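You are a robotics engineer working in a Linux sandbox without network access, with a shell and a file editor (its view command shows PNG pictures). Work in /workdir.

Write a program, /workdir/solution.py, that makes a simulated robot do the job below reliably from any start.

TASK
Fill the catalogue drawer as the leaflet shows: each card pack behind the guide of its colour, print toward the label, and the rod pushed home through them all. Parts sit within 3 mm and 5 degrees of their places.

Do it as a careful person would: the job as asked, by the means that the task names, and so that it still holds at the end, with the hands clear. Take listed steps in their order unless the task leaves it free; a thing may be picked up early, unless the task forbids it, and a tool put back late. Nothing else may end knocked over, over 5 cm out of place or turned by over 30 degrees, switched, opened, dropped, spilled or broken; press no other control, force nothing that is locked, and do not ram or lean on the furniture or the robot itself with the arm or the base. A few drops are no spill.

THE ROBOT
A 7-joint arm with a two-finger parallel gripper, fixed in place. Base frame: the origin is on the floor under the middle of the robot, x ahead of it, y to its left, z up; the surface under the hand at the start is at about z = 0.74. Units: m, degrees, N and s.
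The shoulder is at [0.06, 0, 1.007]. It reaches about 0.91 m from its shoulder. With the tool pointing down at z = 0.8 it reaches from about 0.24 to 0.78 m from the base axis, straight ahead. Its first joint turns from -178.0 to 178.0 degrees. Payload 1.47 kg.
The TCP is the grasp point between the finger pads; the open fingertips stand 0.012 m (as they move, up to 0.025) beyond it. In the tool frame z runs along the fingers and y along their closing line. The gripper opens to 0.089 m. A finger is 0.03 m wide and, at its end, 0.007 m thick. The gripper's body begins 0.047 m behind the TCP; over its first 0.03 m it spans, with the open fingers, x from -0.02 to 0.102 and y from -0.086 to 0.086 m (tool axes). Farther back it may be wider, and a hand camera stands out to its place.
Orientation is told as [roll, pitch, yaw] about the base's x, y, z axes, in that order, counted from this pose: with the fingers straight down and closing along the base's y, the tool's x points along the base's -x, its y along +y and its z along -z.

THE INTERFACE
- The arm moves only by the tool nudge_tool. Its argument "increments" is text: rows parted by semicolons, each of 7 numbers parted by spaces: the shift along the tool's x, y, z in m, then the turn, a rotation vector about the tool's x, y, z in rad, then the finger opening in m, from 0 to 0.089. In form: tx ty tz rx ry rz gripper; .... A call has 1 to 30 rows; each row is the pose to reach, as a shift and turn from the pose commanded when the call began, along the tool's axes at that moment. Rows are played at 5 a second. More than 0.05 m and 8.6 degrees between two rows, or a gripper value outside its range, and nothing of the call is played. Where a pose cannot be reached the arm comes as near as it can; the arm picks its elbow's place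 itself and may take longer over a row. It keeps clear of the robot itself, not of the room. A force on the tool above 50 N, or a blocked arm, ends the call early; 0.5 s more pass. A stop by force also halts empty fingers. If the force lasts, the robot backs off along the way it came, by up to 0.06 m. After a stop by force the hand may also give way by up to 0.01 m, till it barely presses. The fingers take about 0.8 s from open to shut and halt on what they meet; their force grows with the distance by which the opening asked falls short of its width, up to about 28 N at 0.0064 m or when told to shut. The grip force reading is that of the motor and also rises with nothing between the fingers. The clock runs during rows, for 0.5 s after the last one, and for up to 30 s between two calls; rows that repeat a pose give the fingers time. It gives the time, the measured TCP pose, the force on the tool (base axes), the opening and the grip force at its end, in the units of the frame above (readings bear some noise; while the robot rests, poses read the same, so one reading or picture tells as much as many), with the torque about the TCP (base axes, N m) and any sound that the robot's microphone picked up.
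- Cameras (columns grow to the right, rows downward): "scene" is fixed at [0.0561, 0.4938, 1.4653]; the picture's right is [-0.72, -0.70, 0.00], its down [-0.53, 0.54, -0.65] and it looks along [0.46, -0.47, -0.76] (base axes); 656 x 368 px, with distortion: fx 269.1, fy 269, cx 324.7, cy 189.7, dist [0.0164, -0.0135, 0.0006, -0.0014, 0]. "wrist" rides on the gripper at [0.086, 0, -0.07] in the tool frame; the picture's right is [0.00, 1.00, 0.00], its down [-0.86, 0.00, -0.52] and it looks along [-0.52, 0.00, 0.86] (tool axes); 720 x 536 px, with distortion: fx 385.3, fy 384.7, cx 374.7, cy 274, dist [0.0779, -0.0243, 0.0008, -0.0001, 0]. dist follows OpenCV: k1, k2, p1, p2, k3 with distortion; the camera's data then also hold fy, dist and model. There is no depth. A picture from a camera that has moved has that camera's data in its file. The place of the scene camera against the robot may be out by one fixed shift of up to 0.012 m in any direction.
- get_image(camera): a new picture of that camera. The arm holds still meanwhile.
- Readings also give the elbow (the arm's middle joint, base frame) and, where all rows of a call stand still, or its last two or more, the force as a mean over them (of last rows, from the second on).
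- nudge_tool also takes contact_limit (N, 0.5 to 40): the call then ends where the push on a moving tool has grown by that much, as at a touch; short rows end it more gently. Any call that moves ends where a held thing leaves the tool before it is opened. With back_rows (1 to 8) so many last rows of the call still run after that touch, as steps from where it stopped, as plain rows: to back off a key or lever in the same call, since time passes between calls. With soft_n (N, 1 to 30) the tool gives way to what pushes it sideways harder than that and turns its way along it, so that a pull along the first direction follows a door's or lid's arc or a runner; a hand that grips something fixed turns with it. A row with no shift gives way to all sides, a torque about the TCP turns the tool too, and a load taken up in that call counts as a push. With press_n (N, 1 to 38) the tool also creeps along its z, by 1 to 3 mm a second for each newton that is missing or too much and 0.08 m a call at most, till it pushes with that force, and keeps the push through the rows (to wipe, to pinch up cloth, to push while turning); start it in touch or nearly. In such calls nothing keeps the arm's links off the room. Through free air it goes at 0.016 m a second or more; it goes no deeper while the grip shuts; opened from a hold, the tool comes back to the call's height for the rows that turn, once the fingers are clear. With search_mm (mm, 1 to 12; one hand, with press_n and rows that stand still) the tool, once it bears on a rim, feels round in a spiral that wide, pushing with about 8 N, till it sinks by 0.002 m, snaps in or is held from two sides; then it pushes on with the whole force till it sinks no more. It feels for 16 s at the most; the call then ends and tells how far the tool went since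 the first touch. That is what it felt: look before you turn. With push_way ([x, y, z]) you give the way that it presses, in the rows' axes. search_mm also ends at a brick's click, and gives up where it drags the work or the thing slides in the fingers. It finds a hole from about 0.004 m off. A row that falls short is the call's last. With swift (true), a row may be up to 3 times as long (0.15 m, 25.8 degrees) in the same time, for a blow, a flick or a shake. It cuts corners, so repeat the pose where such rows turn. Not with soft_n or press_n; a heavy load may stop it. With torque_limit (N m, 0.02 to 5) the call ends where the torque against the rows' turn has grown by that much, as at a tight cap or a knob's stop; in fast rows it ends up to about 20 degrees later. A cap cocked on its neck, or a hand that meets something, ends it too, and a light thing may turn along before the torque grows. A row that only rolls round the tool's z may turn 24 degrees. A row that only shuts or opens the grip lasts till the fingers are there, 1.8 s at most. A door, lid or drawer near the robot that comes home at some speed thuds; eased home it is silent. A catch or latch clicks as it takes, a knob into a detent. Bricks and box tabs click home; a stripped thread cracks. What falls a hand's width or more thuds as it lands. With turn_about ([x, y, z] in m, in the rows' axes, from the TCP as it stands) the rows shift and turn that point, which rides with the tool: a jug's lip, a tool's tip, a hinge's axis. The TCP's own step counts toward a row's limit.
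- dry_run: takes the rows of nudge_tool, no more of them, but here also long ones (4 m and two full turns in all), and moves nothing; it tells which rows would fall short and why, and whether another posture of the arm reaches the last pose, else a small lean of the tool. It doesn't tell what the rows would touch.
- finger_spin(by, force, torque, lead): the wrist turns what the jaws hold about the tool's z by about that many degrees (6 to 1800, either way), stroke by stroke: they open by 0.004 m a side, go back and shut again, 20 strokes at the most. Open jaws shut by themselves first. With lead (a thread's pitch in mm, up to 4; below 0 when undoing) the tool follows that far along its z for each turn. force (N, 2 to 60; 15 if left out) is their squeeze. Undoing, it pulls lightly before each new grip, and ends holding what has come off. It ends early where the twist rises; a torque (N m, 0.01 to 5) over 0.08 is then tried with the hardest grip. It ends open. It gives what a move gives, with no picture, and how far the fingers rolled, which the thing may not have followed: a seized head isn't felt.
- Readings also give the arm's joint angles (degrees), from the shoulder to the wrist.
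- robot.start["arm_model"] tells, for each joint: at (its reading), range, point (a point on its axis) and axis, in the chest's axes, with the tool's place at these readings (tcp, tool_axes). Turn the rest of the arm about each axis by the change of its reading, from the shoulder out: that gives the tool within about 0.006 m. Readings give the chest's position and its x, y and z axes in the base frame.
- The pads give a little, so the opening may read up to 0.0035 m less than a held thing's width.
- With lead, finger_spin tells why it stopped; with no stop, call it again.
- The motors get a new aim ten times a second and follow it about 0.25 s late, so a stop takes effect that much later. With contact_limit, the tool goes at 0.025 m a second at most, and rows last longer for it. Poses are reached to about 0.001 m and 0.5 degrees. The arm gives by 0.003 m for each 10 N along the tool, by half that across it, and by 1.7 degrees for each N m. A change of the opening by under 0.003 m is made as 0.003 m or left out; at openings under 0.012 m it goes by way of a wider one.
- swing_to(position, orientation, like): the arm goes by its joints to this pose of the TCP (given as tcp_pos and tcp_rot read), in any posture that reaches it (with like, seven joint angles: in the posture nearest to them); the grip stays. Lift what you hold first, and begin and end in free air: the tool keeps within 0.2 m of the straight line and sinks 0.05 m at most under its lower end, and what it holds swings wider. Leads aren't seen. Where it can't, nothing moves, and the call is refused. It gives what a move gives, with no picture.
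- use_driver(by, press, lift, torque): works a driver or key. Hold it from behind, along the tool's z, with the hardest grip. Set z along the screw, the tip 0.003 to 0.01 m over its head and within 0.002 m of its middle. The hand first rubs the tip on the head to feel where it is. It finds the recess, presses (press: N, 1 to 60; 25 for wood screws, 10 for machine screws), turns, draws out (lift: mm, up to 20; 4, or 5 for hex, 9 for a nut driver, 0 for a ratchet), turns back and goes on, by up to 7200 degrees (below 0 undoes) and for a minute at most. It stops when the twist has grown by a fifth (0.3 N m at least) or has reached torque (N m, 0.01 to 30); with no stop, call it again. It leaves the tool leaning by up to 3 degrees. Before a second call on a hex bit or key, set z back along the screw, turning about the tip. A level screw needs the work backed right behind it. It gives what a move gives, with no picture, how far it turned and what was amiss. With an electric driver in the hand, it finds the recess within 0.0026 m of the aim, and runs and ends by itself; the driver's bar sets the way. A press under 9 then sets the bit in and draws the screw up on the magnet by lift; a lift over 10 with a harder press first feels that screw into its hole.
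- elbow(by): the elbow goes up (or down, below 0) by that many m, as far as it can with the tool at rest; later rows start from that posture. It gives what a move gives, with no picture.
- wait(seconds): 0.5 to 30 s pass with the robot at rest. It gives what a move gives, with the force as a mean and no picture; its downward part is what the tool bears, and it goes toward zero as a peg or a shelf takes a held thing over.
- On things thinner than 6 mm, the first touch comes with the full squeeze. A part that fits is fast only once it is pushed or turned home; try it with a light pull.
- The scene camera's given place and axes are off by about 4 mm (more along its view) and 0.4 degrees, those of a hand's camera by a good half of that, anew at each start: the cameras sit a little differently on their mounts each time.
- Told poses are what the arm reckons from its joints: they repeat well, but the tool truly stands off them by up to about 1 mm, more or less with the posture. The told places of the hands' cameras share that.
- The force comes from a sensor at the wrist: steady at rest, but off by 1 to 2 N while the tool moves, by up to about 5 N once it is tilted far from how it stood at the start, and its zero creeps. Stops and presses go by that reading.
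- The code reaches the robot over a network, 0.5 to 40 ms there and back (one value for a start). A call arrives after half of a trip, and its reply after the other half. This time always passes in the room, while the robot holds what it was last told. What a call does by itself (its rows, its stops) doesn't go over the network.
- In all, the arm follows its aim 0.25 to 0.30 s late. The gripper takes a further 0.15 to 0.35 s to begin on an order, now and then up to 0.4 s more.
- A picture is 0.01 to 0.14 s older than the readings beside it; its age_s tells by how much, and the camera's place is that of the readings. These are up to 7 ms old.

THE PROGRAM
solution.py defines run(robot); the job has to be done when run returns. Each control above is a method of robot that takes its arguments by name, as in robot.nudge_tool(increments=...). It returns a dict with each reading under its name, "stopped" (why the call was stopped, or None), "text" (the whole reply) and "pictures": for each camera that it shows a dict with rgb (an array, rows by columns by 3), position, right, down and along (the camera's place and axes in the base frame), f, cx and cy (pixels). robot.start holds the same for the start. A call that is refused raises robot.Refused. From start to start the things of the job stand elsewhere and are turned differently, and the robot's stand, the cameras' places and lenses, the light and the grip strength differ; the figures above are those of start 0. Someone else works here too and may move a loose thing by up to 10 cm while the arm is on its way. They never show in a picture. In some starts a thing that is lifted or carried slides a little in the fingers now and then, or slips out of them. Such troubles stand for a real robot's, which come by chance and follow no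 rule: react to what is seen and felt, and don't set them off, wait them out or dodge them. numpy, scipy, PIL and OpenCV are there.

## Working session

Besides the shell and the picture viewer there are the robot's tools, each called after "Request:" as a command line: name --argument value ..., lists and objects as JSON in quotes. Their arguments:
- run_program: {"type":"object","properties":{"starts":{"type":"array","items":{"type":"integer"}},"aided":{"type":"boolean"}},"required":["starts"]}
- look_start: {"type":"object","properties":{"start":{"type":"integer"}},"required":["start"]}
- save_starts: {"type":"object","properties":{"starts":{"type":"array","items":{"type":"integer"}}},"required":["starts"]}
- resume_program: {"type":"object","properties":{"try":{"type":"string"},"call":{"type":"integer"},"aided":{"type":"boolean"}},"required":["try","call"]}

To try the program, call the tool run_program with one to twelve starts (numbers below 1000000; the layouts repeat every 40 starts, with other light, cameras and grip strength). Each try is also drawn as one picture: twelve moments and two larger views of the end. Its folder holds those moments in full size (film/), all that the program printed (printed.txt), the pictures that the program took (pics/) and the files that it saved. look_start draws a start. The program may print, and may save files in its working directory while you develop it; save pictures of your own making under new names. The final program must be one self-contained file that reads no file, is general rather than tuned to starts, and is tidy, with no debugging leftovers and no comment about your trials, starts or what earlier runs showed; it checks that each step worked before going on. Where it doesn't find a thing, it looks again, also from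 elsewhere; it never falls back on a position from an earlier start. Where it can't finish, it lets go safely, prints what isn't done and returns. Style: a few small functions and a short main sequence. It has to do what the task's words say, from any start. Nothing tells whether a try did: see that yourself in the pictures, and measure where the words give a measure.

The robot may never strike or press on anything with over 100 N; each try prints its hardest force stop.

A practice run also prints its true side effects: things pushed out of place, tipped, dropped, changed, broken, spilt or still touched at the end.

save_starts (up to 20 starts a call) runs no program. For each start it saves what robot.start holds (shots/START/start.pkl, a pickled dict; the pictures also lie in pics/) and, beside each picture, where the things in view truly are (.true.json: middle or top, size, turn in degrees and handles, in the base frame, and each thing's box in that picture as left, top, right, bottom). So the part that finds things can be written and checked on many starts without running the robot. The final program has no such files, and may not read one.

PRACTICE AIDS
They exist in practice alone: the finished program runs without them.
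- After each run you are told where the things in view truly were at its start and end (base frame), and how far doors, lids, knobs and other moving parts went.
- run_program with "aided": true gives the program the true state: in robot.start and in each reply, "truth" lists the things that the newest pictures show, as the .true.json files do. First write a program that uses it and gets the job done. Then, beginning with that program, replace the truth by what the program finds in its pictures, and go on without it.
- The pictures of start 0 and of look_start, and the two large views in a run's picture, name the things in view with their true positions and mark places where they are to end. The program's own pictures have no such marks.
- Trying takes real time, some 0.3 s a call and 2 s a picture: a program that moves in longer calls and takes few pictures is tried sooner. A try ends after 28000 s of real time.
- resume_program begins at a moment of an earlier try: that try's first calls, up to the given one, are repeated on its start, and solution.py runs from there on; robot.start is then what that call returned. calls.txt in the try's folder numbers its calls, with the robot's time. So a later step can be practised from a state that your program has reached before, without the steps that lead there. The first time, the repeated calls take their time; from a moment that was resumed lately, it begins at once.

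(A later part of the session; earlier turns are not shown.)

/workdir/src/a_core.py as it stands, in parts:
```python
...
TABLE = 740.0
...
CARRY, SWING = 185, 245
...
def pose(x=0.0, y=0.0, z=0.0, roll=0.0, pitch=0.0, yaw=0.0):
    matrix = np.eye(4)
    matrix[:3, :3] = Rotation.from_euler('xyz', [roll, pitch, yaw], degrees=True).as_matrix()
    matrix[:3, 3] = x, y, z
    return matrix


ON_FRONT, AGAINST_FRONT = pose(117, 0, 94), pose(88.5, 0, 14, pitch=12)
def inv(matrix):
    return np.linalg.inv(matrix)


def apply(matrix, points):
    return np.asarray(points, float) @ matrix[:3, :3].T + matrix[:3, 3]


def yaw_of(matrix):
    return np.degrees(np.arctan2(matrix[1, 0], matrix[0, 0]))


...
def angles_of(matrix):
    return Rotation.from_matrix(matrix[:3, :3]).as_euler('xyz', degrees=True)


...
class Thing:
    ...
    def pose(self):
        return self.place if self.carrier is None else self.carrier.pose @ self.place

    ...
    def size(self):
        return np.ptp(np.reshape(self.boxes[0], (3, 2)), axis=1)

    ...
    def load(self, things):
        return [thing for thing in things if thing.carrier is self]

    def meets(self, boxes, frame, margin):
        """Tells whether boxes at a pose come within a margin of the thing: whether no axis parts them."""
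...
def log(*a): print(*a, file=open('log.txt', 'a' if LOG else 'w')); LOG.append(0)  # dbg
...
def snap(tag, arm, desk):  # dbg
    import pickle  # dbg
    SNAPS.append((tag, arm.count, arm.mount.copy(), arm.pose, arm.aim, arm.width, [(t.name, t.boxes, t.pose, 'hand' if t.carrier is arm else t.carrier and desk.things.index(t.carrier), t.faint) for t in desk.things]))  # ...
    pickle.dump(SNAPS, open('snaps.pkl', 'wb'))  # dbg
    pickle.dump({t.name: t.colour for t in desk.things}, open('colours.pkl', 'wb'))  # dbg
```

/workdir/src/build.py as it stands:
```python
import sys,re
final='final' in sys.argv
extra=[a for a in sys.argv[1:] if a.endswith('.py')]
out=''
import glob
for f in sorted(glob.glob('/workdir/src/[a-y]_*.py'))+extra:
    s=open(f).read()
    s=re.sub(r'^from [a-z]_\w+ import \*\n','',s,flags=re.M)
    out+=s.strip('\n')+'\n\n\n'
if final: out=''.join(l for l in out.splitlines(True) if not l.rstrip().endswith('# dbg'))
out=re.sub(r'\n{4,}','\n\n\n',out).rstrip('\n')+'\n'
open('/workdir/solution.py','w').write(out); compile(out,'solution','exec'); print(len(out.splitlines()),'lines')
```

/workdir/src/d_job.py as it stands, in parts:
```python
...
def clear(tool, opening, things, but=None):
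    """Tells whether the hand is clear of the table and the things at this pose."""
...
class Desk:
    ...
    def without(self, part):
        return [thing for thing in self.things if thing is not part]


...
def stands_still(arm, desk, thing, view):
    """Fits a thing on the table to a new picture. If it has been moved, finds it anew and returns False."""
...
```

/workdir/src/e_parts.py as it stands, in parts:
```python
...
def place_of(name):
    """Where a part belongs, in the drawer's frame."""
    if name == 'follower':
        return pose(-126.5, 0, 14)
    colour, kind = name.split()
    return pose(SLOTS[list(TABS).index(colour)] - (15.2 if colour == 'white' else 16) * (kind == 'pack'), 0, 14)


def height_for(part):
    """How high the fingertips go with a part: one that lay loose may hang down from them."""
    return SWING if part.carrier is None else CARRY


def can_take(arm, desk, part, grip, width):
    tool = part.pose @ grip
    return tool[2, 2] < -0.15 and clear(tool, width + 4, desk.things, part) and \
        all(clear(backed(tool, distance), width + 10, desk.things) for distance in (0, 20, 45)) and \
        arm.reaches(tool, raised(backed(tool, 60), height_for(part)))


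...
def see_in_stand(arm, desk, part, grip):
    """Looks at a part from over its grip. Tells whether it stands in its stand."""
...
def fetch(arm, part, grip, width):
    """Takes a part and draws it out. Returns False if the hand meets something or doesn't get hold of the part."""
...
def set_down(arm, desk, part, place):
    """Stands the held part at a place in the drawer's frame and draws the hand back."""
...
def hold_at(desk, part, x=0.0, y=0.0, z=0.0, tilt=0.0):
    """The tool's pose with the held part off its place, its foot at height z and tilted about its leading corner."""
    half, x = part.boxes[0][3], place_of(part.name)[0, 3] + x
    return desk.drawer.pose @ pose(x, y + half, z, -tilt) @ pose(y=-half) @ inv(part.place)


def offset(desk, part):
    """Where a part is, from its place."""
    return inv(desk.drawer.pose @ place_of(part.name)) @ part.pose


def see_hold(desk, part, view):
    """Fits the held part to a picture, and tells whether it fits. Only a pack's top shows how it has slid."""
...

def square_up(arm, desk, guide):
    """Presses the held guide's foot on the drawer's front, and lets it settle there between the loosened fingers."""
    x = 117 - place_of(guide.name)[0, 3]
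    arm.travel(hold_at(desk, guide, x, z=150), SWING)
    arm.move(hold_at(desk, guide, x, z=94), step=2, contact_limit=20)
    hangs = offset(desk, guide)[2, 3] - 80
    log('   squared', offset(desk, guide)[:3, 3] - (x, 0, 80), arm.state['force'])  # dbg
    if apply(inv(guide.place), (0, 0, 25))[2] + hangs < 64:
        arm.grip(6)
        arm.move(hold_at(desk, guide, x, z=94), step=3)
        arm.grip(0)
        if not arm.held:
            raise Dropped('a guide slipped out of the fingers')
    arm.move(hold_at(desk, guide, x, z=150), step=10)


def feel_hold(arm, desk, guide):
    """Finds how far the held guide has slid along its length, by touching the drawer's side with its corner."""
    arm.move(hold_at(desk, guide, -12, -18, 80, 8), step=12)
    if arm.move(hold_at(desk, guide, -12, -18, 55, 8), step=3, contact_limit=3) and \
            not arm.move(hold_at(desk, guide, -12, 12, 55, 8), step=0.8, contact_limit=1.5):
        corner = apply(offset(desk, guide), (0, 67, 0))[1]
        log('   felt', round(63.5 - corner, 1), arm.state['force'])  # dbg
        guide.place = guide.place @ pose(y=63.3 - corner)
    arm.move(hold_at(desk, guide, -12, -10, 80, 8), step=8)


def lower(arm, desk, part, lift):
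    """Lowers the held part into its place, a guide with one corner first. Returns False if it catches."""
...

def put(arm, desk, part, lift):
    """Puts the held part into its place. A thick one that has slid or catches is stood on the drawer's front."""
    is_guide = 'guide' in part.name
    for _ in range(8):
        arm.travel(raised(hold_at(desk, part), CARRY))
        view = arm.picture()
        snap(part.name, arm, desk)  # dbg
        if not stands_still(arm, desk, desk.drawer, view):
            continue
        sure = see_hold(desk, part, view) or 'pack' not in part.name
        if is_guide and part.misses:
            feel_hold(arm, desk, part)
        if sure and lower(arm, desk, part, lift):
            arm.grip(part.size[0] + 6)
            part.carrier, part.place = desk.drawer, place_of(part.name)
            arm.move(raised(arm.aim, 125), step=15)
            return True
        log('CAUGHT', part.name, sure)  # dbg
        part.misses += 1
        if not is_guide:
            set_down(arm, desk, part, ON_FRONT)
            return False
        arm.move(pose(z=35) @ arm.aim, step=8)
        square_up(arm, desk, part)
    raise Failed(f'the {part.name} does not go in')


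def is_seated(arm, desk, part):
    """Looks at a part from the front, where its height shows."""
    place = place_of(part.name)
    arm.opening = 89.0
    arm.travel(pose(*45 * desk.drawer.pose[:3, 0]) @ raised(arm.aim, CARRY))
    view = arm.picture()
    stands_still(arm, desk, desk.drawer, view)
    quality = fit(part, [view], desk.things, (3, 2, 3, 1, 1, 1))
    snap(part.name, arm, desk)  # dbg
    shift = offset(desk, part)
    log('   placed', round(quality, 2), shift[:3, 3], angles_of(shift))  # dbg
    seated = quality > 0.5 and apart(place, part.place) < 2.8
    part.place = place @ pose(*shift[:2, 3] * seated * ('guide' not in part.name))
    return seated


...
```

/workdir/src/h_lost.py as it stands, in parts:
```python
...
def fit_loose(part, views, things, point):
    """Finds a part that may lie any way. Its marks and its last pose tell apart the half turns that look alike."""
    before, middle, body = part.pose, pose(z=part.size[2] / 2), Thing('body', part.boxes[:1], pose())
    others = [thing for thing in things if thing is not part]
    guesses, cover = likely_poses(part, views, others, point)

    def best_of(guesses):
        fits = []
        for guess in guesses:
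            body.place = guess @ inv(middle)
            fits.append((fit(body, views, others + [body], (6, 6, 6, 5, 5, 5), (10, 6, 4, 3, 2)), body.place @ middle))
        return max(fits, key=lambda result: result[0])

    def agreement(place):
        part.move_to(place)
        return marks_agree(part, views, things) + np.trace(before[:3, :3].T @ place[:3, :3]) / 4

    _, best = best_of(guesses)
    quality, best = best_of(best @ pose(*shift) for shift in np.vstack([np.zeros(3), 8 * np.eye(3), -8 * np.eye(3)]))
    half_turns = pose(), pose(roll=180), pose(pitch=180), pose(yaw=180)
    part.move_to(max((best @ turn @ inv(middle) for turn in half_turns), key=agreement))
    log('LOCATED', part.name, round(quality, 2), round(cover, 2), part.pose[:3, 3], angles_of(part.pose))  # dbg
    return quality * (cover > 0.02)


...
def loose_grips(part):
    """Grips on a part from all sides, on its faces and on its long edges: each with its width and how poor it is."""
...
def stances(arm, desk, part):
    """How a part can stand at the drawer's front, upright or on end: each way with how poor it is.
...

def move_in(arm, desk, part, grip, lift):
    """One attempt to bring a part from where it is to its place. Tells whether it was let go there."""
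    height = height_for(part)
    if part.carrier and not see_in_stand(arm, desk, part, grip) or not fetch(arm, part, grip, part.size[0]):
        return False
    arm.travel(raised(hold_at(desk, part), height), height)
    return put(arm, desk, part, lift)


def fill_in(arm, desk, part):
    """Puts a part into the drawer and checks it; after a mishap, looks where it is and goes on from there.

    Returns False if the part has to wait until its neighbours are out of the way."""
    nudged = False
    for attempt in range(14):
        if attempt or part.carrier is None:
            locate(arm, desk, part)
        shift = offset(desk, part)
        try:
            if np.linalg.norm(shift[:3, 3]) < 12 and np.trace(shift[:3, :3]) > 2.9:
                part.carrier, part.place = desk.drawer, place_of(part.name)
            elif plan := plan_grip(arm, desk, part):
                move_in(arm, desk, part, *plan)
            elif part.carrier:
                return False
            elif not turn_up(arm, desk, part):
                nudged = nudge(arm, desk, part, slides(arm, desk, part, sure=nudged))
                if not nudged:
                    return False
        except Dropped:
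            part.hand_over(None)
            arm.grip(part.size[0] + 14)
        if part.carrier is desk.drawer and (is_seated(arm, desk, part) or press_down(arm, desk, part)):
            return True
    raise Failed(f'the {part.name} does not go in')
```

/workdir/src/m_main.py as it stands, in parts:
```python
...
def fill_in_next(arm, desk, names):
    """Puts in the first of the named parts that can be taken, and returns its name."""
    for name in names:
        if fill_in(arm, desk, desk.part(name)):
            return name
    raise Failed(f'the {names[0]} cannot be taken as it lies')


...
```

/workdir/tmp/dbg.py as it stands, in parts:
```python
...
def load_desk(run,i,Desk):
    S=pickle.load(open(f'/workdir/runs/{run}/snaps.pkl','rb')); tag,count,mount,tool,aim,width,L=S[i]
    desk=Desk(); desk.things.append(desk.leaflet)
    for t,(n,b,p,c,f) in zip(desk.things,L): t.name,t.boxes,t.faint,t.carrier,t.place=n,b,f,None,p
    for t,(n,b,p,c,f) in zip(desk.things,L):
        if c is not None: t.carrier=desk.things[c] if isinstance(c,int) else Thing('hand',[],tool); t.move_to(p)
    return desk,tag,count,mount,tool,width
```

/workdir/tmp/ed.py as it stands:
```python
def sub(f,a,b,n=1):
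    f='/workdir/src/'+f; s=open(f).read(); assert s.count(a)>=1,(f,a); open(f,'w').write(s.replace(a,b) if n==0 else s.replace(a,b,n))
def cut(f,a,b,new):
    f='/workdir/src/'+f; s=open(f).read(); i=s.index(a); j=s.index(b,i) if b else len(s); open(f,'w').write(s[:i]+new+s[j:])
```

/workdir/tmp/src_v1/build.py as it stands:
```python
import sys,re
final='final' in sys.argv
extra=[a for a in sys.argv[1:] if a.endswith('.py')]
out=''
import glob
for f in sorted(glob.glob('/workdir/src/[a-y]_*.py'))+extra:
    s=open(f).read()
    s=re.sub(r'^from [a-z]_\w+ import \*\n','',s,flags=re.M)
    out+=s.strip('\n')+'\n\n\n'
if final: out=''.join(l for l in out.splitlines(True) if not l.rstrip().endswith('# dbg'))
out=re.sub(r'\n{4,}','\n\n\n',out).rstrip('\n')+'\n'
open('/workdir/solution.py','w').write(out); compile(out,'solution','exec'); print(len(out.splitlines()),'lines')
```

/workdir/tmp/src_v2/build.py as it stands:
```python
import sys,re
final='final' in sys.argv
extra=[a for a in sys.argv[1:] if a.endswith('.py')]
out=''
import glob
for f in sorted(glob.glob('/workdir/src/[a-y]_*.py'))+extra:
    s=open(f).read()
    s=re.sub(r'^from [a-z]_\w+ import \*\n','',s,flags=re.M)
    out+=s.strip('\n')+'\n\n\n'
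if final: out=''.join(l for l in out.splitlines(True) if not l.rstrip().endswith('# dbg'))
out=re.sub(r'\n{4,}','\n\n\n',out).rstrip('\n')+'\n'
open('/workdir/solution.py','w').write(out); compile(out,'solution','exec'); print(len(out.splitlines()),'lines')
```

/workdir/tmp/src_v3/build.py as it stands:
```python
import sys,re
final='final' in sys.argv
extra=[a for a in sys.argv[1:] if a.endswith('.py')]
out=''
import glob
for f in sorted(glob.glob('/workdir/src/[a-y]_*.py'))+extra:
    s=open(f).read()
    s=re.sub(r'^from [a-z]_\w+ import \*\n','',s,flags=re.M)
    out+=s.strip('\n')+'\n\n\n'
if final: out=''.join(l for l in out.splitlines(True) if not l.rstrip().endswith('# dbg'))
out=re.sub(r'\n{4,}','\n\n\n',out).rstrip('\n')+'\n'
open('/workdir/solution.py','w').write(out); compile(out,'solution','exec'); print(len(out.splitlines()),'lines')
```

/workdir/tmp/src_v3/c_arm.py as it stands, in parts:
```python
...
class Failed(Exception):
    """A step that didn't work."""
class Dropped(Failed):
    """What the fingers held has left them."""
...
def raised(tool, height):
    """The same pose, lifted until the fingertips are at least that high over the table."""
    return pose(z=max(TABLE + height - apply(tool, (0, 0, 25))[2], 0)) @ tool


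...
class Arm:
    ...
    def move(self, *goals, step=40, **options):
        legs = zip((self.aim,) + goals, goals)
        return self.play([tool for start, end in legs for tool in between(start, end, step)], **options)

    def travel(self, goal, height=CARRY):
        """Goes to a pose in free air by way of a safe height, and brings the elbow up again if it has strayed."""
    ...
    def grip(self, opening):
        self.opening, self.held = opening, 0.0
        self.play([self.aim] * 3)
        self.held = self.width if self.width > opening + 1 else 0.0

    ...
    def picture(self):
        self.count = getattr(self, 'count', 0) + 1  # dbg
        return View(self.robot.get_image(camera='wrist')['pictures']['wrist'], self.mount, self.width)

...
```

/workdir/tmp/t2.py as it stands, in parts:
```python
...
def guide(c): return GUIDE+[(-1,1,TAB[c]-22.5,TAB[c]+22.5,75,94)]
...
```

```bash
cd /workdir && PYTHONPATH=/workdir/tmp python - <<'E'
from ed import *
cut('e_parts.py','def square_up(','def feel_hold(','''def square_up(arm, desk, guide):
    """Stands the held guide on the drawer's front, and lets it settle there between the loosened fingers.

    If a corner hangs far down, the hand leans first, so that the guide doesn't sink out of the fingers."""
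    level = desk.drawer.pose @ ON_FRONT @ inv(guide.place)
    depth = 75 - apply(inv(guide.place), (0, 0, 25))[2]
    for tool in (level @ pose(pitch=lean) for lean in (0, 20, -20, 0)):
        arm.move(pose(z=50) @ tool, step=20)
        arm.move(tool, step=3, contact_limit=8)
        log('   squared', (arm.pose - level)[2, 3].round(1), arm.state['force'])  # dbg
        if (arm.pose - level)[2, 3] < 0.55 * depth:
            break
    arm.grip(6)
    arm.move(level, step=3)
    arm.grip(0)
    if not arm.held:
        raise Dropped('a guide slipped out of the fingers')
    arm.move(pose(z=30) @ level, hold_at(desk, guide, -12, -18, 124), step=30)


''')
cut('e_parts.py','def put(','def is_seated(','''def put(arm, desk, part, lift):
    """Puts the held part into its place. A thick one that has slid or catches is stood on the drawer's front."""
    is_guide = 'guide' in part.name
    for attempt in range(12):
        arm.travel(raised(hold_at(desk, part), CARRY))
        view = arm.picture()
        snap(part.name, arm, desk)  # dbg
        if not stands_still(arm, desk, desk.drawer, view):
            continue
        sure = see_hold(desk, part, view) or 'pack' not in part.name
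        if is_guide and attempt:
            square_up(arm, desk, part)
            feel_hold(arm, desk, part)
        if sure and lower(arm, desk, part, lift):
            arm.grip(part.size[0] + 6)
            part.carrier, part.place = desk.drawer, place_of(part.name)
            arm.move(raised(arm.aim, 125), step=15)
            return
        log('CAUGHT', part.name, sure)  # dbg
        part.misses += 1
        if not is_guide:
            return set_down(arm, desk, part, ON_FRONT)
        arm.move(pose(z=35) @ arm.aim, step=8)
    raise Failed(f'the {part.name} does not go in')


''')
cut('h_lost.py','def move_in(','def fill_in(','''def move_in(arm, desk, part, grip, lift):
    """One attempt to bring a part from where it is to its place."""
    height = height_for(part)
    if (part.carrier is None or see_in_stand(arm, desk, part, grip)) and fetch(arm, part, grip, part.size[0]):
        arm.travel(raised(hold_at(desk, part), height), height)
        put(arm, desk, part, lift)


''')
sub('h_lost.py','''        shift = offset(desk, part)
        try:''','''        shift = offset(desk, part)
        try:''')
sub('m_main.py','''    """Puts in the first of the named parts that can be taken, and returns its name."""
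    for name in names:
        if fill_in(arm, desk, desk.part(name)):
            return name
''','''    """Puts in the first of the named parts that can be taken and whose place is free, and returns its name."""
    for name in names:
        part, place = desk.part(name), desk.drawer.pose @ place_of(name)
        if not any(other.meets([(0, 0, -60, 60, 5, 150)], place, 0) for other in desk.without(part)):
            if fill_in(arm, desk, part):
                return name
''')
sub('h_lost.py','''    half_turns = pose(), pose(roll=180)''','''    if abs(best[2, 0]) > 0.998 and abs(best[2, 3] - TABLE - part.size[0] / 2) < 2.5:
        best = pose(*best[:2, 3], TABLE + part.size[0] / 2, 0, 90, yaw_of(best @ pose(yaw=90)) - 90)
    half_turns = pose(), pose(roll=180)''')
sub('h_lost.py','''    others = [thing for thing in things if thing is not part]
    guesses''','''    others = [thing for thing in things if thing is not part]
    guesses''')
E
grep -n "arm.opening = 89\|self.opening = 89" src/*.py; cd tmp; python t36.py 033_start16 "orange guide" | head -2;  python t36.py 033_start4 "green guide" | head -1; python t36.py 033_start16 "blue guide" | head -2
```

```text
src/c_arm.py:154:                self.opening = 89.0
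src/e_parts.py:58:        arm.opening = 89.0
src/e_parts.py:208:    arm.opening = 89.0
29 LOCATED orange guide 0.79 0.61 [656.9 -67.6 784.5] [ -96.4   66.7 -174.3]
30 LOCATED orange guide 0.76 0.59 [655.4 -69.3 785.8] [ -98.5   66.1 -176.7]
36 LOCATED green guide 0.85 0.11 [558.8 -38.4 791. ] [117.5  58.5  35. ]
37 LOCATED blue guide 0.85 0.47 [ 647.4 -245.9  742.5] [  -1.2   56.9 -117.2]
38 LOCATED blue guide 0.89 0.36 [ 648.5 -250.6  741.4] [  -0.8   60.7 -123. ]
```

```bash
cd /workdir && grep -n "opening = " tmp/src_v2/c_arm.py tmp/src_v1/c_arm.py | head; grep -h -B2 "AGAIN" runs/0[12]*/log.txt runs/03*/log.txt | grep -A1 -B1 "AGAIN" | grep "AGAIN" | sed 's/  */ /g' | awk -F'[][]' '{split($2,a," "); if (a[1]^2+a[2]^2>100) print}' | head -12; cd tmp; cat > t44.py <<'E'
from dbg import *
from h_lost import *
class R: pass
for run,name,k in (('033_start16','orange guide',29),('033_start4','green guide',36),('033_start16','blue guide',37)):
    desk,*_=load_desk(run,k,Desk)
    rb=R(); rb.start=pickle.load(open(f'/workdir/shots/{int(run[9:])%40}/start.pkl','rb')); arm=Arm(rb)
    part=desk.part(name); L=inv(desk.drawer.pose)@part.pose
    print(name,'corners',apply(L,[(0,-67,0),(0,67,0),(0,67,75),(0,-67,75)]).round().tolist())
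    grips=[g for g in loose_grips(part) if can_take(arm,desk,part,*g[:2])]; St=stances(arm,desk,part)
    print('  stances',[angles_of(p).round().tolist() for p,_ in St],len(grips))
    for g,w,_ in grips[:10]: print('   ',w,apply(g,(0,0,25)).round(),g[:3,2].round(1),[(round((desk.drawer.pose@p@g)[2,2],1),clear(desk.drawer.pose@p@g,w+10,desk.without(part))) for p,_ in St])
E
python t44.py
```

```text
tmp/src_v2/c_arm.py:148:                self.opening = 0 if self.held else 89.0
tmp/src_v1/c_arm.py:137:                self.opening = 0 if self.held else 89.0
AGAIN drawer 0.48 [-64.1 35. ] 0.4
AGAIN drawer 0.83 [ 8.4 -61.5] -0.8
AGAIN drawer 0.73 [41.4 41.8] 2.5
AGAIN drawer 0.76 [-7.7 30.8] 20.9
AGAIN drawer 0.82 [-22. -2.1] -3.9
AGAIN pack stand 0.53 [10.6 0.2] 0.1
AGAIN pack stand 0.68 [-15.4 0.3] -0.1
AGAIN drawer 0.8 [-28.4 10.3] -0.7
orange guide corners [[-22.0, -78.0, 71.0], [-34.0, 44.0, 18.0], [40.0, 51.0, 15.0], [53.0, -72.0, 68.0]]
  stances [[-90.0, -12.0, 180.0]] 0
green guide corners [[-10.0, -70.0, 20.0], [-18.0, 48.0, 82.0], [54.0, 62.0, 64.0], [61.0, -56.0, 2.0]]
  stances [[90.0, 12.0, 0.0], [-90.0, -12.0, 180.0]] 0
blue guide corners [[112.0, -103.0, 3.0], [184.0, 10.0, 2.0], [237.0, -24.0, 43.0], [165.0, -137.0, 44.0]]
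  stances [[-90.0, -12.0, 180.0]] 0
```

```bash
cd /workdir && PYTHONPATH=/workdir/tmp python - <<'E'
from ed import *
sub('c_arm.py','''                self.opening = 89.0
''','''                self.opening = self.opening if self.held else 89.0
''')
E
for f in runs/0*/log.txt; do grep -v "^drag" $f | awk -v f=$f '/dragged/{d=1;next} /AGAIN/{ if(!d){split($0,b,/[][]/); split(b[2],a," "); if (a[1]^2+a[2]^2>400) print f, $0}; next} !/swing|stop/{d=0}'; done | sed 's/  */ /g'; cd tmp; sed 's/^for run,name,k/import h_lost,inspect\nexec(inspect.getsource(loose_grips).replace("(0, -25, 25, -48, 48)","(0, -25, 25, -41, 41, -56, 56,-66,66)"))\nfor run,name,k/' t44.py > t45.py; python t45.py | grep -v corners
```

```text
runs/018_start106/log.txt AGAIN drawer 0.48 [-64.1 35. ] 0.4
runs/018_start96/log.txt AGAIN drawer 0.83 [ 8.4 -61.5] -0.8
runs/023_start20/log.txt AGAIN drawer 0.82 [-22. -2.1] -3.9
runs/033_start3/log.txt AGAIN drawer 0.8 [-28.4 10.3] -0.7
  stances [[-90.0, -12.0, 180.0]] 28
    75 [  5. -54.  37.] [ 1.   0.3 -0. ] [(np.float64(-0.1), True)]
    75 [  1. -52.  38.] [ 0.9  0.5 -0. ] [(np.float64(-0.3), True)]
    75 [  0. -52.  38.] [ 0.9  0.5 -0. ] [(np.float64(-0.3), True)]
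    75 [  7. -64.  37.] [ 1.   0.3 -0. ] [(np.float64(-0.1), True)]
    75 [  6. -64.  37.] [ 1.   0.3 -0. ] [(np.float64(-0.1), True)]
    75 [  5. -64.  37.] [ 1.   0.3 -0. ] [(np.float64(-0.1), True)]
    75 [  5. -62.  38.] [ 0.9  0.5 -0. ] [(np.float64(-0.3), True)]
    75 [  2. -62.  38.] [ 0.9  0.5 -0. ] [(np.float64(-0.3), True)]
    75 [  1. -62.  38.] [ 0.9  0.5 -0. ] [(np.float64(-0.3), True)]
    75 [  0. -62.  38.] [ 0.9  0.5 -0. ] [(np.float64(-0.3), True)]
  stances [[90.0, 12.0, 0.0], [-90.0, -12.0, 180.0]] 0
  stances [[-90.0, -12.0, 180.0]] 0
```

```bash
cd /workdir/src && python build.py
```

```text
1480 lines
```

Request:
run_program --starts '[96,106,7,118,69,126]'

```text
start 96: the program ran to its end; ended at 961 s after 561 calls; force stops 0; side effects: none; picture: runs/034_start96/film.png
truly, at the start (base frame, m): catalogue drawer middle [0.678, -0.093, 0.787], turned -65.0 degrees; guide card middle [0.548, -0.42, 0.793], turned -60.0 degrees; card pack middle [0.718, 0.273, 0.783], turned -108.0 degrees; guide card middle [0.602, -0.514, 0.793], turned -60.0 degrees; card pack middle [0.475, 0.297, 0.783], turned -81.0 degrees; guide card middle [0.494, -0.327, 0.793], turned -60.0 degrees; card pack middle [0.501, 0.131, 0.783], turned -81.0 degrees; guide card middle [0.566, -0.452, 0.793], turned -60.0 degrees; card pack middle [0.701, 0.22, 0.783], turned -108.0 degrees; guide card middle [0.512, -0.358, 0.793], turned -60.0 degrees; card pack middle [0.493, 0.186, 0.783], turned -81.0 degrees; guide card middle [0.584, -0.483, 0.793], turned -60.0 degrees; card pack middle [0.735, 0.327, 0.783], turned -108.0 degrees; guide card middle [0.53, -0.389, 0.793], turned -60.0 degrees; card pack middle [0.484, 0.242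, 0.783], turned -81.0 degrees; follower block middle [0.683, 0.167, 0.785], turned -108.0 degrees
truly, at the end (base frame, m): catalogue drawer middle [0.677, -0.093, 0.787], turned -83.0 degrees; guide card middle [0.69, -0.194, 0.801], turned -83.0 degrees; card pack middle [0.689, -0.179, 0.791], turned -83.0 degrees; guide card middle [0.686, -0.162, 0.801], turned -83.0 degrees; card pack middle [0.683, -0.144, 0.791], turned -82.0 degrees; guide card middle [0.682, -0.13, 0.801], turned -83.0 degrees; card pack middle [0.68, -0.114, 0.791], turned -82.0 degrees; guide card middle [0.678, -0.098, 0.801], turned -83.0 degrees; card pack middle [0.677, -0.083, 0.791], turned -83.0 degrees; guide card middle [0.674, -0.066, 0.801], turned -83.0 degrees; card pack middle [0.673, -0.051, 0.791], turned -83.0 degrees; guide card middle [0.67, -0.034, 0.801], turned -83.0 degrees; card pack middle [0.668, -0.018, 0.791], turned -83.0 degrees; guide card middle [0.666, -0.003, 0.801], turned -83.0 degrees; card pack middle [0.664, 0.012, 0.791], turned -82.0 degrees; follower block middle [0.661, 0.033, 0.793], turned -83.0 degrees
The drawer is filled and the rod is home.

start 106: the program ran to its end; ended at 743 s after 441 calls; force stops 0; side effects: none; picture: runs/034_start106/film.png
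truly, at the start (base frame, m): catalogue drawer middle [0.684, -0.123, 0.787], turned -88.0 degrees; guide card middle [0.602, -0.463, 0.793], turned -125.0 degrees; card pack middle [0.651, 0.24, 0.783], turned -82.0 degrees; guide card middle [0.54, -0.551, 0.793], turned -125.0 degrees; card pack middle [0.472, 0.315, 0.783], turned -90.0 degrees; guide card middle [0.663, -0.374, 0.793], turned -125.0 degrees; card pack middle [0.474, 0.147, 0.783], turned -90.0 degrees; guide card middle [0.581, -0.492, 0.793], turned -125.0 degrees; card pack middle [0.659, 0.184, 0.783], turned -82.0 degrees; guide card middle [0.643, -0.403, 0.793], turned -125.0 degrees; card pack middle [0.473, 0.203, 0.783], turned -90.0 degrees; guide card middle [0.561, -0.522, 0.793], turned -125.0 degrees; card pack middle [0.643, 0.295, 0.783], turned -82.0 degrees; guide card middle [0.622, -0.433, 0.793], turned -125.0 degrees; card pack middle [0.473, 0.259, 0.783], turned -90.0 degrees; follower block middle [0.667, 0.129, 0.785], turned -82.0 degrees
truly, at the end (base frame, m): catalogue drawer middle [0.694, -0.093, 0.787], turned -84.0 degrees; guide card middle [0.704, -0.194, 0.801], turned -84.0 degrees; card pack middle [0.694, -0.145, 0.86], turned 133.0 degrees; guide card middle [0.701, -0.162, 0.801], turned -84.0 degrees; card pack middle [0.698, -0.145, 0.791], turned -84.0 degrees; guide card middle [0.698, -0.13, 0.801], turned -84.0 degrees; card pack middle [0.696, -0.114, 0.791], turned -83.0 degrees; guide card middle [0.695, -0.098, 0.801], turned -84.0 degrees; card pack middle [0.693, -0.084, 0.791], turned -84.0 degrees; guide card middle [0.692, -0.066, 0.801], turned -84.0 degrees; card pack middle [0.689, -0.05, 0.791], turned -84.0 degrees; guide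 card middle [0.689, -0.035, 0.801], turned -84.0 degrees; card pack middle [0.686, -0.019, 0.791], turned -83.0 degrees; guide card middle [0.685, -0.003, 0.801], turned -84.0 degrees; card pack middle [0.684, 0.012, 0.791], turned -84.0 degrees; follower block middle [0.681, 0.033, 0.793], turned -84.0 degrees
Stopped, as the arm could not get there. Not in place: red pack, rod

start 7: the program ran to its end; ended at 1019 s after 518 calls; force stops 0; side effects: none; picture: runs/034_start7/film.png
truly, at the start (base frame, m): catalogue drawer middle [0.71, 0.016, 0.787], turned -108.0 degrees; guide card middle [0.548, -0.348, 0.793], turned -112.0 degrees; card pack middle [0.668, 0.388, 0.783], turned -99.0 degrees; guide card middle [0.508, -0.449, 0.793], turned -112.0 degrees; card pack middle [0.478, 0.444, 0.783], turned -92.0 degrees; guide card middle [0.588, -0.248, 0.793], turned -112.0 degrees; card pack middle [0.472, 0.276, 0.783], turned -92.0 degrees; guide card middle [0.534, -0.382, 0.793], turned -112.0 degrees; card pack middle [0.659, 0.333, 0.783], turned -99.0 degrees; guide card middle [0.574, -0.281, 0.793], turned -112.0 degrees; card pack middle [0.474, 0.332, 0.783], turned -92.0 degrees; guide card middle [0.521, -0.415, 0.793], turned -112.0 degrees; card pack middle [0.677, 0.444, 0.783], turned -99.0 degrees; guide card middle [0.561, -0.315, 0.793], turned -112.0 degrees; card pack middle [0.476, 0.388, 0.783], turned -92.0 degrees; follower block middle [0.65, 0.278, 0.785], turned -99.0 degrees
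truly, at the end (base frame, m): catalogue drawer middle [0.711, 0.016, 0.787], turned -95.0 degrees; guide card middle [0.703, -0.085, 0.801], turned -94.0 degrees; card pack middle [0.704, -0.069, 0.791], turned -94.0 degrees; guide card middle [0.705, -0.054, 0.801], turned -95.0 degrees; card pack middle [0.706, -0.036, 0.791], turned -95.0 degrees; guide card middle [0.707, -0.022, 0.801], turned -95.0 degrees; card pack middle [0.709, -0.005, 0.791], turned -94.0 degrees; guide card middle [0.711, 0.01, 0.801], turned -95.0 degrees; card pack middle [0.712, 0.03, 0.791], turned -95.0 degrees; guide card middle [0.713, 0.042, 0.801], turned -95.0 degrees; card pack middle [0.713, 0.057, 0.791], turned -95.0 degrees; guide card middle [0.715, 0.074, 0.801], turned -95.0 degrees; card pack middle [0.717, 0.089, 0.791], turned -95.0 degrees; guide card middle [0.718, 0.106, 0.801], turned -95.0 degrees; card pack middle [0.72, 0.121, 0.791], turned -95.0 degrees; follower block middle [0.721, 0.142, 0.793], turned -95.0 degrees
The drawer is filled and the rod is home.

start 118: the program ran to its end; ended at 1619 s after 791 calls; force stops 0; side effects: none; picture: runs/034_start118/film.png
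truly, at the start (base frame, m): catalogue drawer middle [0.68, 0.012, 0.787], turned -83.0 degrees; guide card middle [0.529, -0.379, 0.793], turned -88.0 degrees; card pack middle [0.73, 0.349, 0.783], turned -89.0 degrees; guide card middle [0.533, -0.487, 0.793], turned -88.0 degrees; card pack middle [0.496, 0.351, 0.783], turned -93.0 degrees; guide card middle [0.524, -0.271, 0.793], turned -88.0 degrees; card pack middle [0.487, 0.183, 0.783], turned -93.0 degrees; guide card middle [0.53, -0.415, 0.793], turned -88.0 degrees; card pack middle [0.731, 0.293, 0.783], turned -89.0 degrees; guide card middle [0.526, -0.307, 0.793], turned -88.0 degrees; card pack middle [0.49, 0.239, 0.783], turned -93.0 degrees; guide card middle [0.531, -0.451, 0.793], turned -88.0 degrees; card pack middle [0.729, 0.405, 0.783], turned -89.0 degrees; guide card middle [0.527, -0.343, 0.793], turned -88.0 degrees; card pack middle [0.493, 0.295, 0.783], turned -93.0 degrees; follower block middle [0.732, 0.237, 0.785], turned -89.0 degrees
truly, at the end (base frame, m): catalogue drawer middle [0.68, 0.012, 0.787], turned -83.0 degrees; guide card middle [0.694, -0.088, 0.801], turned -83.0 degrees; card pack middle [0.692, -0.074, 0.791], turned -83.0 degrees; guide card middle [0.689, -0.058, 0.801], turned -83.0 degrees; card pack middle [0.686, -0.04, 0.791], turned -83.0 degrees; guide card middle [0.685, -0.026, 0.801], turned -83.0 degrees; card pack middle [0.683, -0.01, 0.791], turned -83.0 degrees; guide card middle [0.696, -0.187, 0.741], turned 179.0 degrees; card pack middle [0.68, 0.022, 0.791], turned -83.0 degrees; guide card middle [0.678, 0.039, 0.801], turned -83.0 degrees; card pack middle [0.675, 0.052, 0.791], turned -83.0 degrees; guide card middle [0.674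, 0.07, 0.801], turned -83.0 degrees; card pack middle [0.671, 0.085, 0.791], turned -83.0 degrees; guide card middle [0.669, 0.101, 0.801], turned -83.0 degrees; card pack middle [0.667, 0.116, 0.791], turned -83.0 degrees; follower block middle [0.665, 0.136, 0.793], turned -83.0 degrees
solution.py:1298: UserWarning: Gimbal lock detected. Setting third angle to zero since it is not possible to uniquely determine all angles.
  quality = fit_loose(part, views, desk.things, point) if len(views) > 1 else 0
Stopped, as the blue guide cannot be taken as it lies. Not in place: blue guide, rod

start 69: the program ran to its end; ended at 2264 s after 1042 calls; force stops 0; side effects: none; picture: runs/034_start69/film.png
truly, at the start (base frame, m): catalogue drawer middle [0.478, 0.0, 0.787], turned 91.0 degrees; guide card middle [0.464, -0.34, 0.793], turned -92.0 degrees; card pack middle [0.565, 0.335, 0.783], turned -101.0 degrees; guide card middle [0.461, -0.448, 0.793], turned -92.0 degrees; card pack middle [0.346, 0.42, 0.783], turned -89.0 degrees; guide card middle [0.467, -0.232, 0.793], turned -92.0 degrees; card pack middle [0.348, 0.252, 0.783], turned -89.0 degrees; guide card middle [0.463, -0.376, 0.793], turned -92.0 degrees; card pack middle [0.554, 0.28, 0.783], turned -101.0 degrees; guide card middle [0.466, -0.268, 0.793], turned -92.0 degrees; card pack middle [0.347, 0.308, 0.783], turned -89.0 degrees; guide card middle [0.462, -0.412, 0.793], turned -92.0 degrees; card pack middle [0.576, 0.39, 0.783], turned -101.0 degrees; guide card middle [0.465, -0.304, 0.793], turned -92.0 degrees; card pack middle [0.346, 0.364, 0.783], turned -89.0 degrees; follower block middle [0.543, 0.225, 0.785], turned -101.0 degrees
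truly, at the end (base frame, m): catalogue drawer middle [0.478, 0.0, 0.787], turned 91.0 degrees; guide card middle [0.476, 0.101, 0.801], turned 91.0 degrees; card pack middle [0.475, 0.084, 0.791], turned 91.0 degrees; guide card middle [0.476, 0.07, 0.801], turned 91.0 degrees; card pack middle [0.478, 0.05, 0.791], turned 91.0 degrees; guide card middle [0.477, 0.037, 0.801], turned 91.0 degrees; card pack middle [0.478, 0.018, 0.791], turned 91.0 degrees; guide card middle [0.478, 0.005, 0.801], turned 91.0 degrees; card pack middle [0.478, -0.013, 0.791], turned 91.0 degrees; guide card middle [0.479, -0.027, 0.801], turned 91.0 degrees; card pack middle [0.48, -0.043, 0.791], turned 91.0 degrees; guide card middle [0.479, -0.059, 0.801], turned 91.0 degrees; card pack middle [0.48, -0.074, 0.791], turned 92.0 degrees; guide card middle [0.481, -0.09, 0.801], turned 91.0 degrees; card pack middle [0.481, -0.103, 0.791], turned 92.0 degrees; follower block middle [0.482, -0.127, 0.793], turned 92.0 degrees
The drawer is filled and the rod is home.

start 126: the program ran to its end; ended at 730 s after 439 calls; force stops 0; side effects: none; picture: runs/034_start126/film.png
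truly, at the start (base frame, m): catalogue drawer middle [0.45, 0.027, 0.787], turned -95.0 degrees; guide card middle [0.424, -0.317, 0.793], turned -72.0 degrees; card pack middle [0.577, 0.379, 0.783], turned -112.0 degrees; guide card middle [0.457, -0.42, 0.793], turned -72.0 degrees; card pack middle [0.282, 0.448, 0.783], turned -85.0 degrees; guide card middle [0.391, -0.214, 0.793], turned -72.0 degrees; card pack middle [0.297, 0.28, 0.783], turned -85.0 degrees; guide card middle [0.435, -0.352, 0.793], turned -72.0 degrees; card pack middle [0.555, 0.327, 0.783], turned -112.0 degrees; guide card middle [0.402, -0.249, 0.793], turned -72.0 degrees; card pack middle [0.292, 0.336, 0.783], turned -85.0 degrees; guide card middle [0.446, -0.386, 0.793], turned -72.0 degrees; card pack middle [0.598, 0.43, 0.783], turned -112.0 degrees; guide card middle [0.413, -0.283, 0.793], turned -72.0 degrees; card pack middle [0.287, 0.392, 0.783], turned -85.0 degrees; follower block middle [0.534, 0.275, 0.785], turned -112.0 degrees
truly, at the end (base frame, m): catalogue drawer middle [0.45, 0.027, 0.787], turned -75.0 degrees; guide card middle [0.476, -0.07, 0.801], turned -75.0 degrees; card pack middle [0.474, -0.057, 0.791], turned -75.0 degrees; guide card middle [0.469, -0.04, 0.801], turned -75.0 degrees; card pack middle [0.463, -0.023, 0.791], turned -75.0 degrees; guide card middle [0.461, -0.009, 0.801], turned -75.0 degrees; card pack middle [0.457, 0.007, 0.791], turned -74.0 degrees; guide card middle [0.452, 0.022, 0.801], turned -75.0 degrees; card pack middle [0.448, 0.039, 0.791], turned -75.0 degrees; guide card middle [0.444, 0.053, 0.801], turned -75.0 degrees; card pack middle [0.438, 0.07, 0.791], turned -75.0 degrees; guide card middle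 [0.435, 0.084, 0.801], turned -75.0 degrees; card pack middle [0.43, 0.1, 0.791], turned -75.0 degrees; guide card middle [0.427, 0.115, 0.801], turned -75.0 degrees; card pack middle [0.423, 0.13, 0.791], turned -75.0 degrees; follower block middle [0.418, 0.15, 0.793], turned -75.0 degrees
The drawer is filled and the rod is home.
```

```bash
cd /workdir; cat > tmp/sum.sh <<'E'
#!/bin/bash
# usage: sum.sh batch maxlines start...
b=$1; n=$2; shift 2
for s in "$@"; do echo "== $s"; grep -h "CAUGHT\|DROPPED\|PRESSED\|LOCATED\|REGRASP\|SET DOWN\|NUDGE\|gripped 7\|AGAIN\|squared\|felt" /workdir/runs/${b}_start$s/log.txt | sed 's/ chest.*//; s/  */ /g; s/forced release//; s/\(squared [^ ]*\).*/\1/; s/\(felt [^ ]*\).*/\1/; s/\(SET DOWN[^]]*]\).*/\1/' | cut -c1-78 | awk '/squared|felt|SET DOWN/{printf " |%s",$0; next} {printf "\n%s",$0}' | sed 's/ squared/sq/g; s/SET DOWN [a-z]* [a-z]*/down/' | head -$n; echo; done
E
tmp/sum.sh 034 22 96 106 7 118; tmp/sum.sh 034 45 69
```

```text
== 96

AGAIN drawer 0.85 [-0.2 -0.9] 0.5
AGAIN guide stand 0.84 [-0.7 -0.9] 1.7
AGAIN guide stand 0.83 [ 0. -3.5] 1.6
CAUGHT orange pack True |down [-1. -0.3 -0.1]
LOCATED orange pack 0.75 0.42 [ 689.6 -209. 833.8] [ -0.2 0.1 -83.3]
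CAUGHT yellow guide True |sq 0.3 | felt 3.2
CAUGHT yellow pack False |down [-0. -0. -0.6]
LOCATED yellow pack 0.75 0.4 [ 690.5 -208.5 833.8] [ -0.5 0.1 -82.8]
CAUGHT yellow pack False |down [-0.5 0.2 0.2]
LOCATED yellow pack 0.89 0.58 [ 690.2 -208.6 834. ] [ -0.2 0.2 -82.8]
CAUGHT red guide True |sq -0.2 | felt 0.1
== 106

AGAIN drawer 0.83 [0.4 0.4] 0.2
AGAIN guide stand 0.72 [ 1.8 -2.4] 0.5
CAUGHT white guide True |sq 10.8 | felt -12.4
AGAIN guide stand 0.73 [0.4 0.3] -0.0
CAUGHT green guide True |sq -0.1 | felt 3.0
AGAIN guide stand 0.71 [-1.1 -0.5] 0.4
CAUGHT red pack True
== 7

AGAIN drawer 0.8 [-0.3 0.7] -0.1
CAUGHT orange guide True |sq 9.8 | felt -3.9
DROPPED stopped in row 5: [707. 338.6 948.5] 661.7
LOCATED red pack 1.0 0.6 [686.5 398.3 772.4] [173.8 86.7 74. ]
NUDGE red pack [679.9 360.7 782.2] [138. -23.8 0. ] [180. -30. 30.1]
LOCATED red pack 1.0 0.6 [696.8 396.2 770.1] [146.9 89.5 49.4]
REGRASP 75.0 [-179.4 -45.3 -8. ] [-90. 0. 180.]
 gripped 75.2 17.0 [-1.0, -0.6, -0.7] |down [0.3 0.2 0.5]
LOCATED red pack 0.86 0.33 [ 739.4 -103. 896.7] [-90. -0.1 85.9]
REGRASP 24.0 [179.9 45. 175.8] [0. 0. 0.] |down [0.1 0.5 0.2]
LOCATED red pack 0.99 0.42 [701.4 -99.5 834.1] [ 0.1 0. -93.9]
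== 118

DROPPED stopped in row 4: [ 526.3 -344.7 848.8] 143.4
LOCATED white guide 0.66 0.11 [ 520. -349.9 753.1] [ -5.7 -3.4 -88. ]
CAUGHT white guide True |sq 11.1 | felt 6.3
CAUGHT white pack False |down [-0.5 0.5 -0.1]
LOCATED white pack 0.81 0.64 [ 693. -106. 834.8] [ -0.1 -0.1 -83. ]
AGAIN guide stand 0.68 [-4. 0.3] 0.1
CAUGHT purple guide True |sq 6.3 | felt 2.4
CAUGHT purple pack False |down [ 0.1 -0. 20.5]
LOCATED purple pack 0.9 0.54 [ 694.8 -106.3 834.8] [ -0.1 0. -83. ]
CAUGHT blue guide True |sq 32.0 |sq 35.7 |sq 43.2 |sq 34.3
LOCATED blue guide 0.89 0.19 [ 700. -126.9 797.6] [-168. 50.3 115. ]
NUDGE blue guide [ 705.1 -156.4 774.9] [-22.2 -87.2 0. ] [180. 0. -10.3]
LOCATED blue guide 0.88 0.07 [ 700.3 -134.3 741. ] [78.5 90. 0. ]
LOCATED blue guide 0.6 0.06 [ 694. -144.3 734.8] [-55.3 84.7 -43.7]
LOCATED blue guide 0.33 0.03 [ 702.3 -132.5 724.5] [ 21.5 56.1 -61.3]
LOCATED blue guide 0.22 0.05 [ 722.1 -213.7 725.2] [-27.9 52.9 85.7]
LOCATED blue guide 0.86 0.11 [ 700.3 -134.3 741. ] [78.7 90. 0. ]
NUDGE blue guide [ 707.6 -171.1 742. ] [-33.8 -29.7 0. ] [-180. 0. -55.9]
LOCATED blue guide 0.91 0.05 [ 673.2 -159. 741. ] [78.5 90. 0. ]
LOCATED blue guide 0.84 0.1 [ 673.4 -159.6 741. ] [78.8 90. 0. ]
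NUDGE blue guide [ 680.7 -196.4 742. ] [44.1 8.7 0. ] [180. -15. 31.7]

== 69

AGAIN pack stand 0.85 [0.2 5.9] 2.0
DROPPED stopped in row 4: [572. 227.8 949.5] 142.0
LOCATED follower 0.87 0.43 [573.1 224.6 755.1] [ 0.5 -51.9 -100. ]
NUDGE follower [577.3 250.7 784.7] [-14.9 -88.8 0. ] [180. 0. 21.4]
LOCATED follower 0.77 0.4 [572.9 224.5 755. ] [ 0.5 -51.9 -100. ]
LOCATED follower 0.73 0.39 [573.1 224.5 755.1] [ 0.7 -51.7 -100.1]
NUDGE follower [577.2 250.4 784.8] [-14.9 -88.8 0. ] [180. 0. 21.4]
LOCATED follower 0.82 0.4 [573. 224.4 755. ] [ 0.4 -51.5 -100. ]
LOCATED follower 0.78 0.4 [573. 224.4 755. ] [ 0.5 -52. -100. ]
NUDGE follower [577.3 250.4 784.6] [-15. -88.7 0. ] [180. 0. 21.4]
LOCATED follower 0.78 0.41 [573.3 224.4 755.2] [ 0.5 -52.1 -100. ]
LOCATED follower 0.77 0.41 [573.2 224.4 755. ] [ 0.5 -51.9 -100. ]
NUDGE follower [577.5 250.4 784.5] [-15. -88.7 0. ] [180. 0. 21.4]
LOCATED follower 0.77 0.4 [573.4 224.6 755. ] [ 0.6 -51.5 -100. ]
LOCATED follower 0.77 0.41 [573.2 224.4 755. ] [ 0.4 -51.9 -100. ]
NUDGE follower [577.5 250.4 784.5] [-15.1 -88.7 0. ] [180. 0. 21.4]
LOCATED follower 0.87 0.41 [573.3 224.4 754.9] [ 0.4 -52.4 -99.9]
LOCATED follower 0.82 0.4 [573.3 224.2 754.7] [ 0.5 -52.2 -99.9]
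NUDGE follower [577.6 250.4 784.1] [-14.9 -88.8 0. ] [180. 0. 21.4]
LOCATED follower 0.77 0.4 [573.5 224.4 755.2] [ 0.5 -52.3 -100. ]
LOCATED follower 0.82 0.4 [573.3 224.4 754.8] [ 0.1 -51.4 -99.8]
NUDGE follower [577.7 250.1 784.6] [-57.5 -69.2 0. ] [180. 0. 21.4]
LOCATED follower 0.82 0.4 [573.5 224.3 755. ] [ 0.5 -52.3 -100. ]
NUDGE follower [577.8 250.6 784.4] [-57.4 -69.4 0. ] [180. 0. 21.4]
LOCATED follower 0.82 0.4 [573.4 224.3 755. ] [ 0.3 -52. -100. ]
NUDGE follower [577.8 250.4 784.6] [-57.5 -69.2 0. ] [180. 0. 21.4]
LOCATED follower 0.82 0.4 [573.7 224.2 755.1] [ 0.7 -52.6 -100.1]
NUDGE follower [577.9 250.6 784.4] [-57.3 -69.4 0. ] [180. 0. 21.3]
LOCATED follower 0.82 0.4 [573.7 224.2 754.9] [ 0.5 -52.6 -100. ]
NUDGE follower [577.9 250.5 784.2] [-57.3 -69.4 0. ] [180. 0. 21.3]
LOCATED follower 0.92 0.4 [573.9 224.2 755.1] [ 0.3 -52.9 -99.9]
NUDGE follower [578.3 250.7 784.2] [-57.4 -69.3 0. ] [180. 0. 21.3]
LOCATED follower 0.86 0.41 [573.9 223.9 755.5] [ 0.6 -53.1 -100. ]
NUDGE follower [578.2 250.6 784.5] [-57.3 -69.4 0. ] [180. 0. 21.3]
LOCATED follower 0.93 0.41 [574.1 224. 755. ] [ 0.3 -52.8 -99.9]
NUDGE follower [578.5 250.5 784.1] [-57.4 -69.3 0. ] [180. 0. 21.3]
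LOCATED follower 0.87 0.4 [573.9 224.1 755.1] [ 0.2 -53.4 -99.9]
LOCATED follower 0.92 0.39 [573.9 224. 755.1] [ 0.2 -53.5 -99.9]
NUDGE follower [578.4 250.9 784. ] [-15.2 -88.7 0. ] [180. 0. 21.3]
LOCATED follower 0.93 0.39 [574.2 224.1 755.3] [ 0.2 -53.7 -99.9]
LOCATED blue pack 0.9 0.29 [581.4 283.9 751.2] [ -0.1 -25.1 -99.4]
NUDGE blue pack [586.8 315.3 819.1] [ -23.1 -138.1 0. ] [180. 0. 26.]
LOCATED blue pack 0.85 0.2 [581.5 284.4 745.6] [ -0. -0.3 -99.6]
LOCATED follower 0.91 0.53 [573.3 218.6 769. ] [178.8 72.9 79.3]
```

```bash
cd /workdir; sed -n '/red pack grip/,$p' runs/034_start106/log.txt | sed 's/  */ /g' | cut -c1-130; echo; sed -n '/blue guide grip/,/LOCATED/p' runs/034_start118/log.txt | sed 's/  */ /g' | cut -c1-120 | head -30;  grep -h -B2 "CAUGHT.*False" runs/034*/log.txt | grep hand | sed 's/  */ /g'
```

```text
red pack grip [ 0. 44. 56.] [180. -10. 90.] t 714.0
 gripped 24.0 27.9 [0.1, 0.3, -0.1]
 drawer 0.82 [-0.1 -0.3] 0.2
 hand 0.75 [0.3 3.1 1.8] [ 6.1 0. -0. ]
 stop row 18: the force on th [ -1.4 -0.1 -14.9] [0.2, 0.0, -1.5]
 down [-0.4 1.3 44.5] [-0. 0.4 0.1] [0.2, 0.0, -1.5]
CAUGHT red pack True
 stop [ 3.4 -30.5 42.2] [0.0, -0.1, -1.4]
 stop [ 2.8 -15.8 -11.8] [-0.1, 0.3, -1.8]
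 stop row 9: the force on the [ -0.6 -0.2 -113.2] [0.1, 0.2, -1.9]
 stop [ 2.5 -0.4 49.6] [0.1, -0.2, -0.1]

blue guide grip [ 0. 0. 48.] [180. 0. 90.] t 545.3
 gripped 1.9 24.2 [0.6, 0.1, 0.1]
 drawer 0.82 [0. 0.1] 0.0
 hand 0.87 [ 0.5 0. -0. ] [-0. 0. 0.]
 stop row 7: the force on the [ -4.5 -0.7 -16.6] [1.1, -0.2, -0.3]
 corner False [-0.3 4. 66.4] [-4.2 0.1 -0.2] [1.1, -0.2, -0.3]
 down [-0.3 4. 66.4] [-4.2 0.1 -0.2] [1.1, -0.2, -0.3]
CAUGHT blue guide True
 drawer 0.85 [0.1 0.1] -0.0
 hand 0.65 [ 0. 0. -0.] [ 0. 0. -0.]
 stop row 10: the force on th [ 0.3 1.2 -32. ] [0.1, -0.4, 1.0]
 squared 32.0 [0.1, -0.4, 1.0]
 stop row 9: the force on the [ -1. -1.2 -35.7] [0.4, -0.2, 0.8]
 squared 35.7 [0.4, -0.2, 0.8]
 stop row 5: the force on the [ 1.2 0.1 -43.2] [1.8, -0.3, 0.3]
 squared 43.2 [1.8, -0.3, 0.3]
 stop row 9: the force on the [ -0.4 0.2 -34.3] [0.8, -0.4, 0.5]
 squared 34.3 [0.8, -0.4, 0.5]
LOCATED blue guide 0.89 0.19 [ 700. -126.9 797.6] [-168. 50.3 115. ]
 hand 0.66 [ 0.8 -0.1 0.4] [ 0.3 0. -0.1]
 hand 0.54 [-1.4 5.6 -1.4] [ 9.2 -0.1 0.3]
 hand 0.67 [ 0.7 -0.4 -0.1] [ 0.2 -0. 0. ]
 hand 0.68 [ 0.5 0.5 -0.3] [ 0.7 0. -0.1]
```

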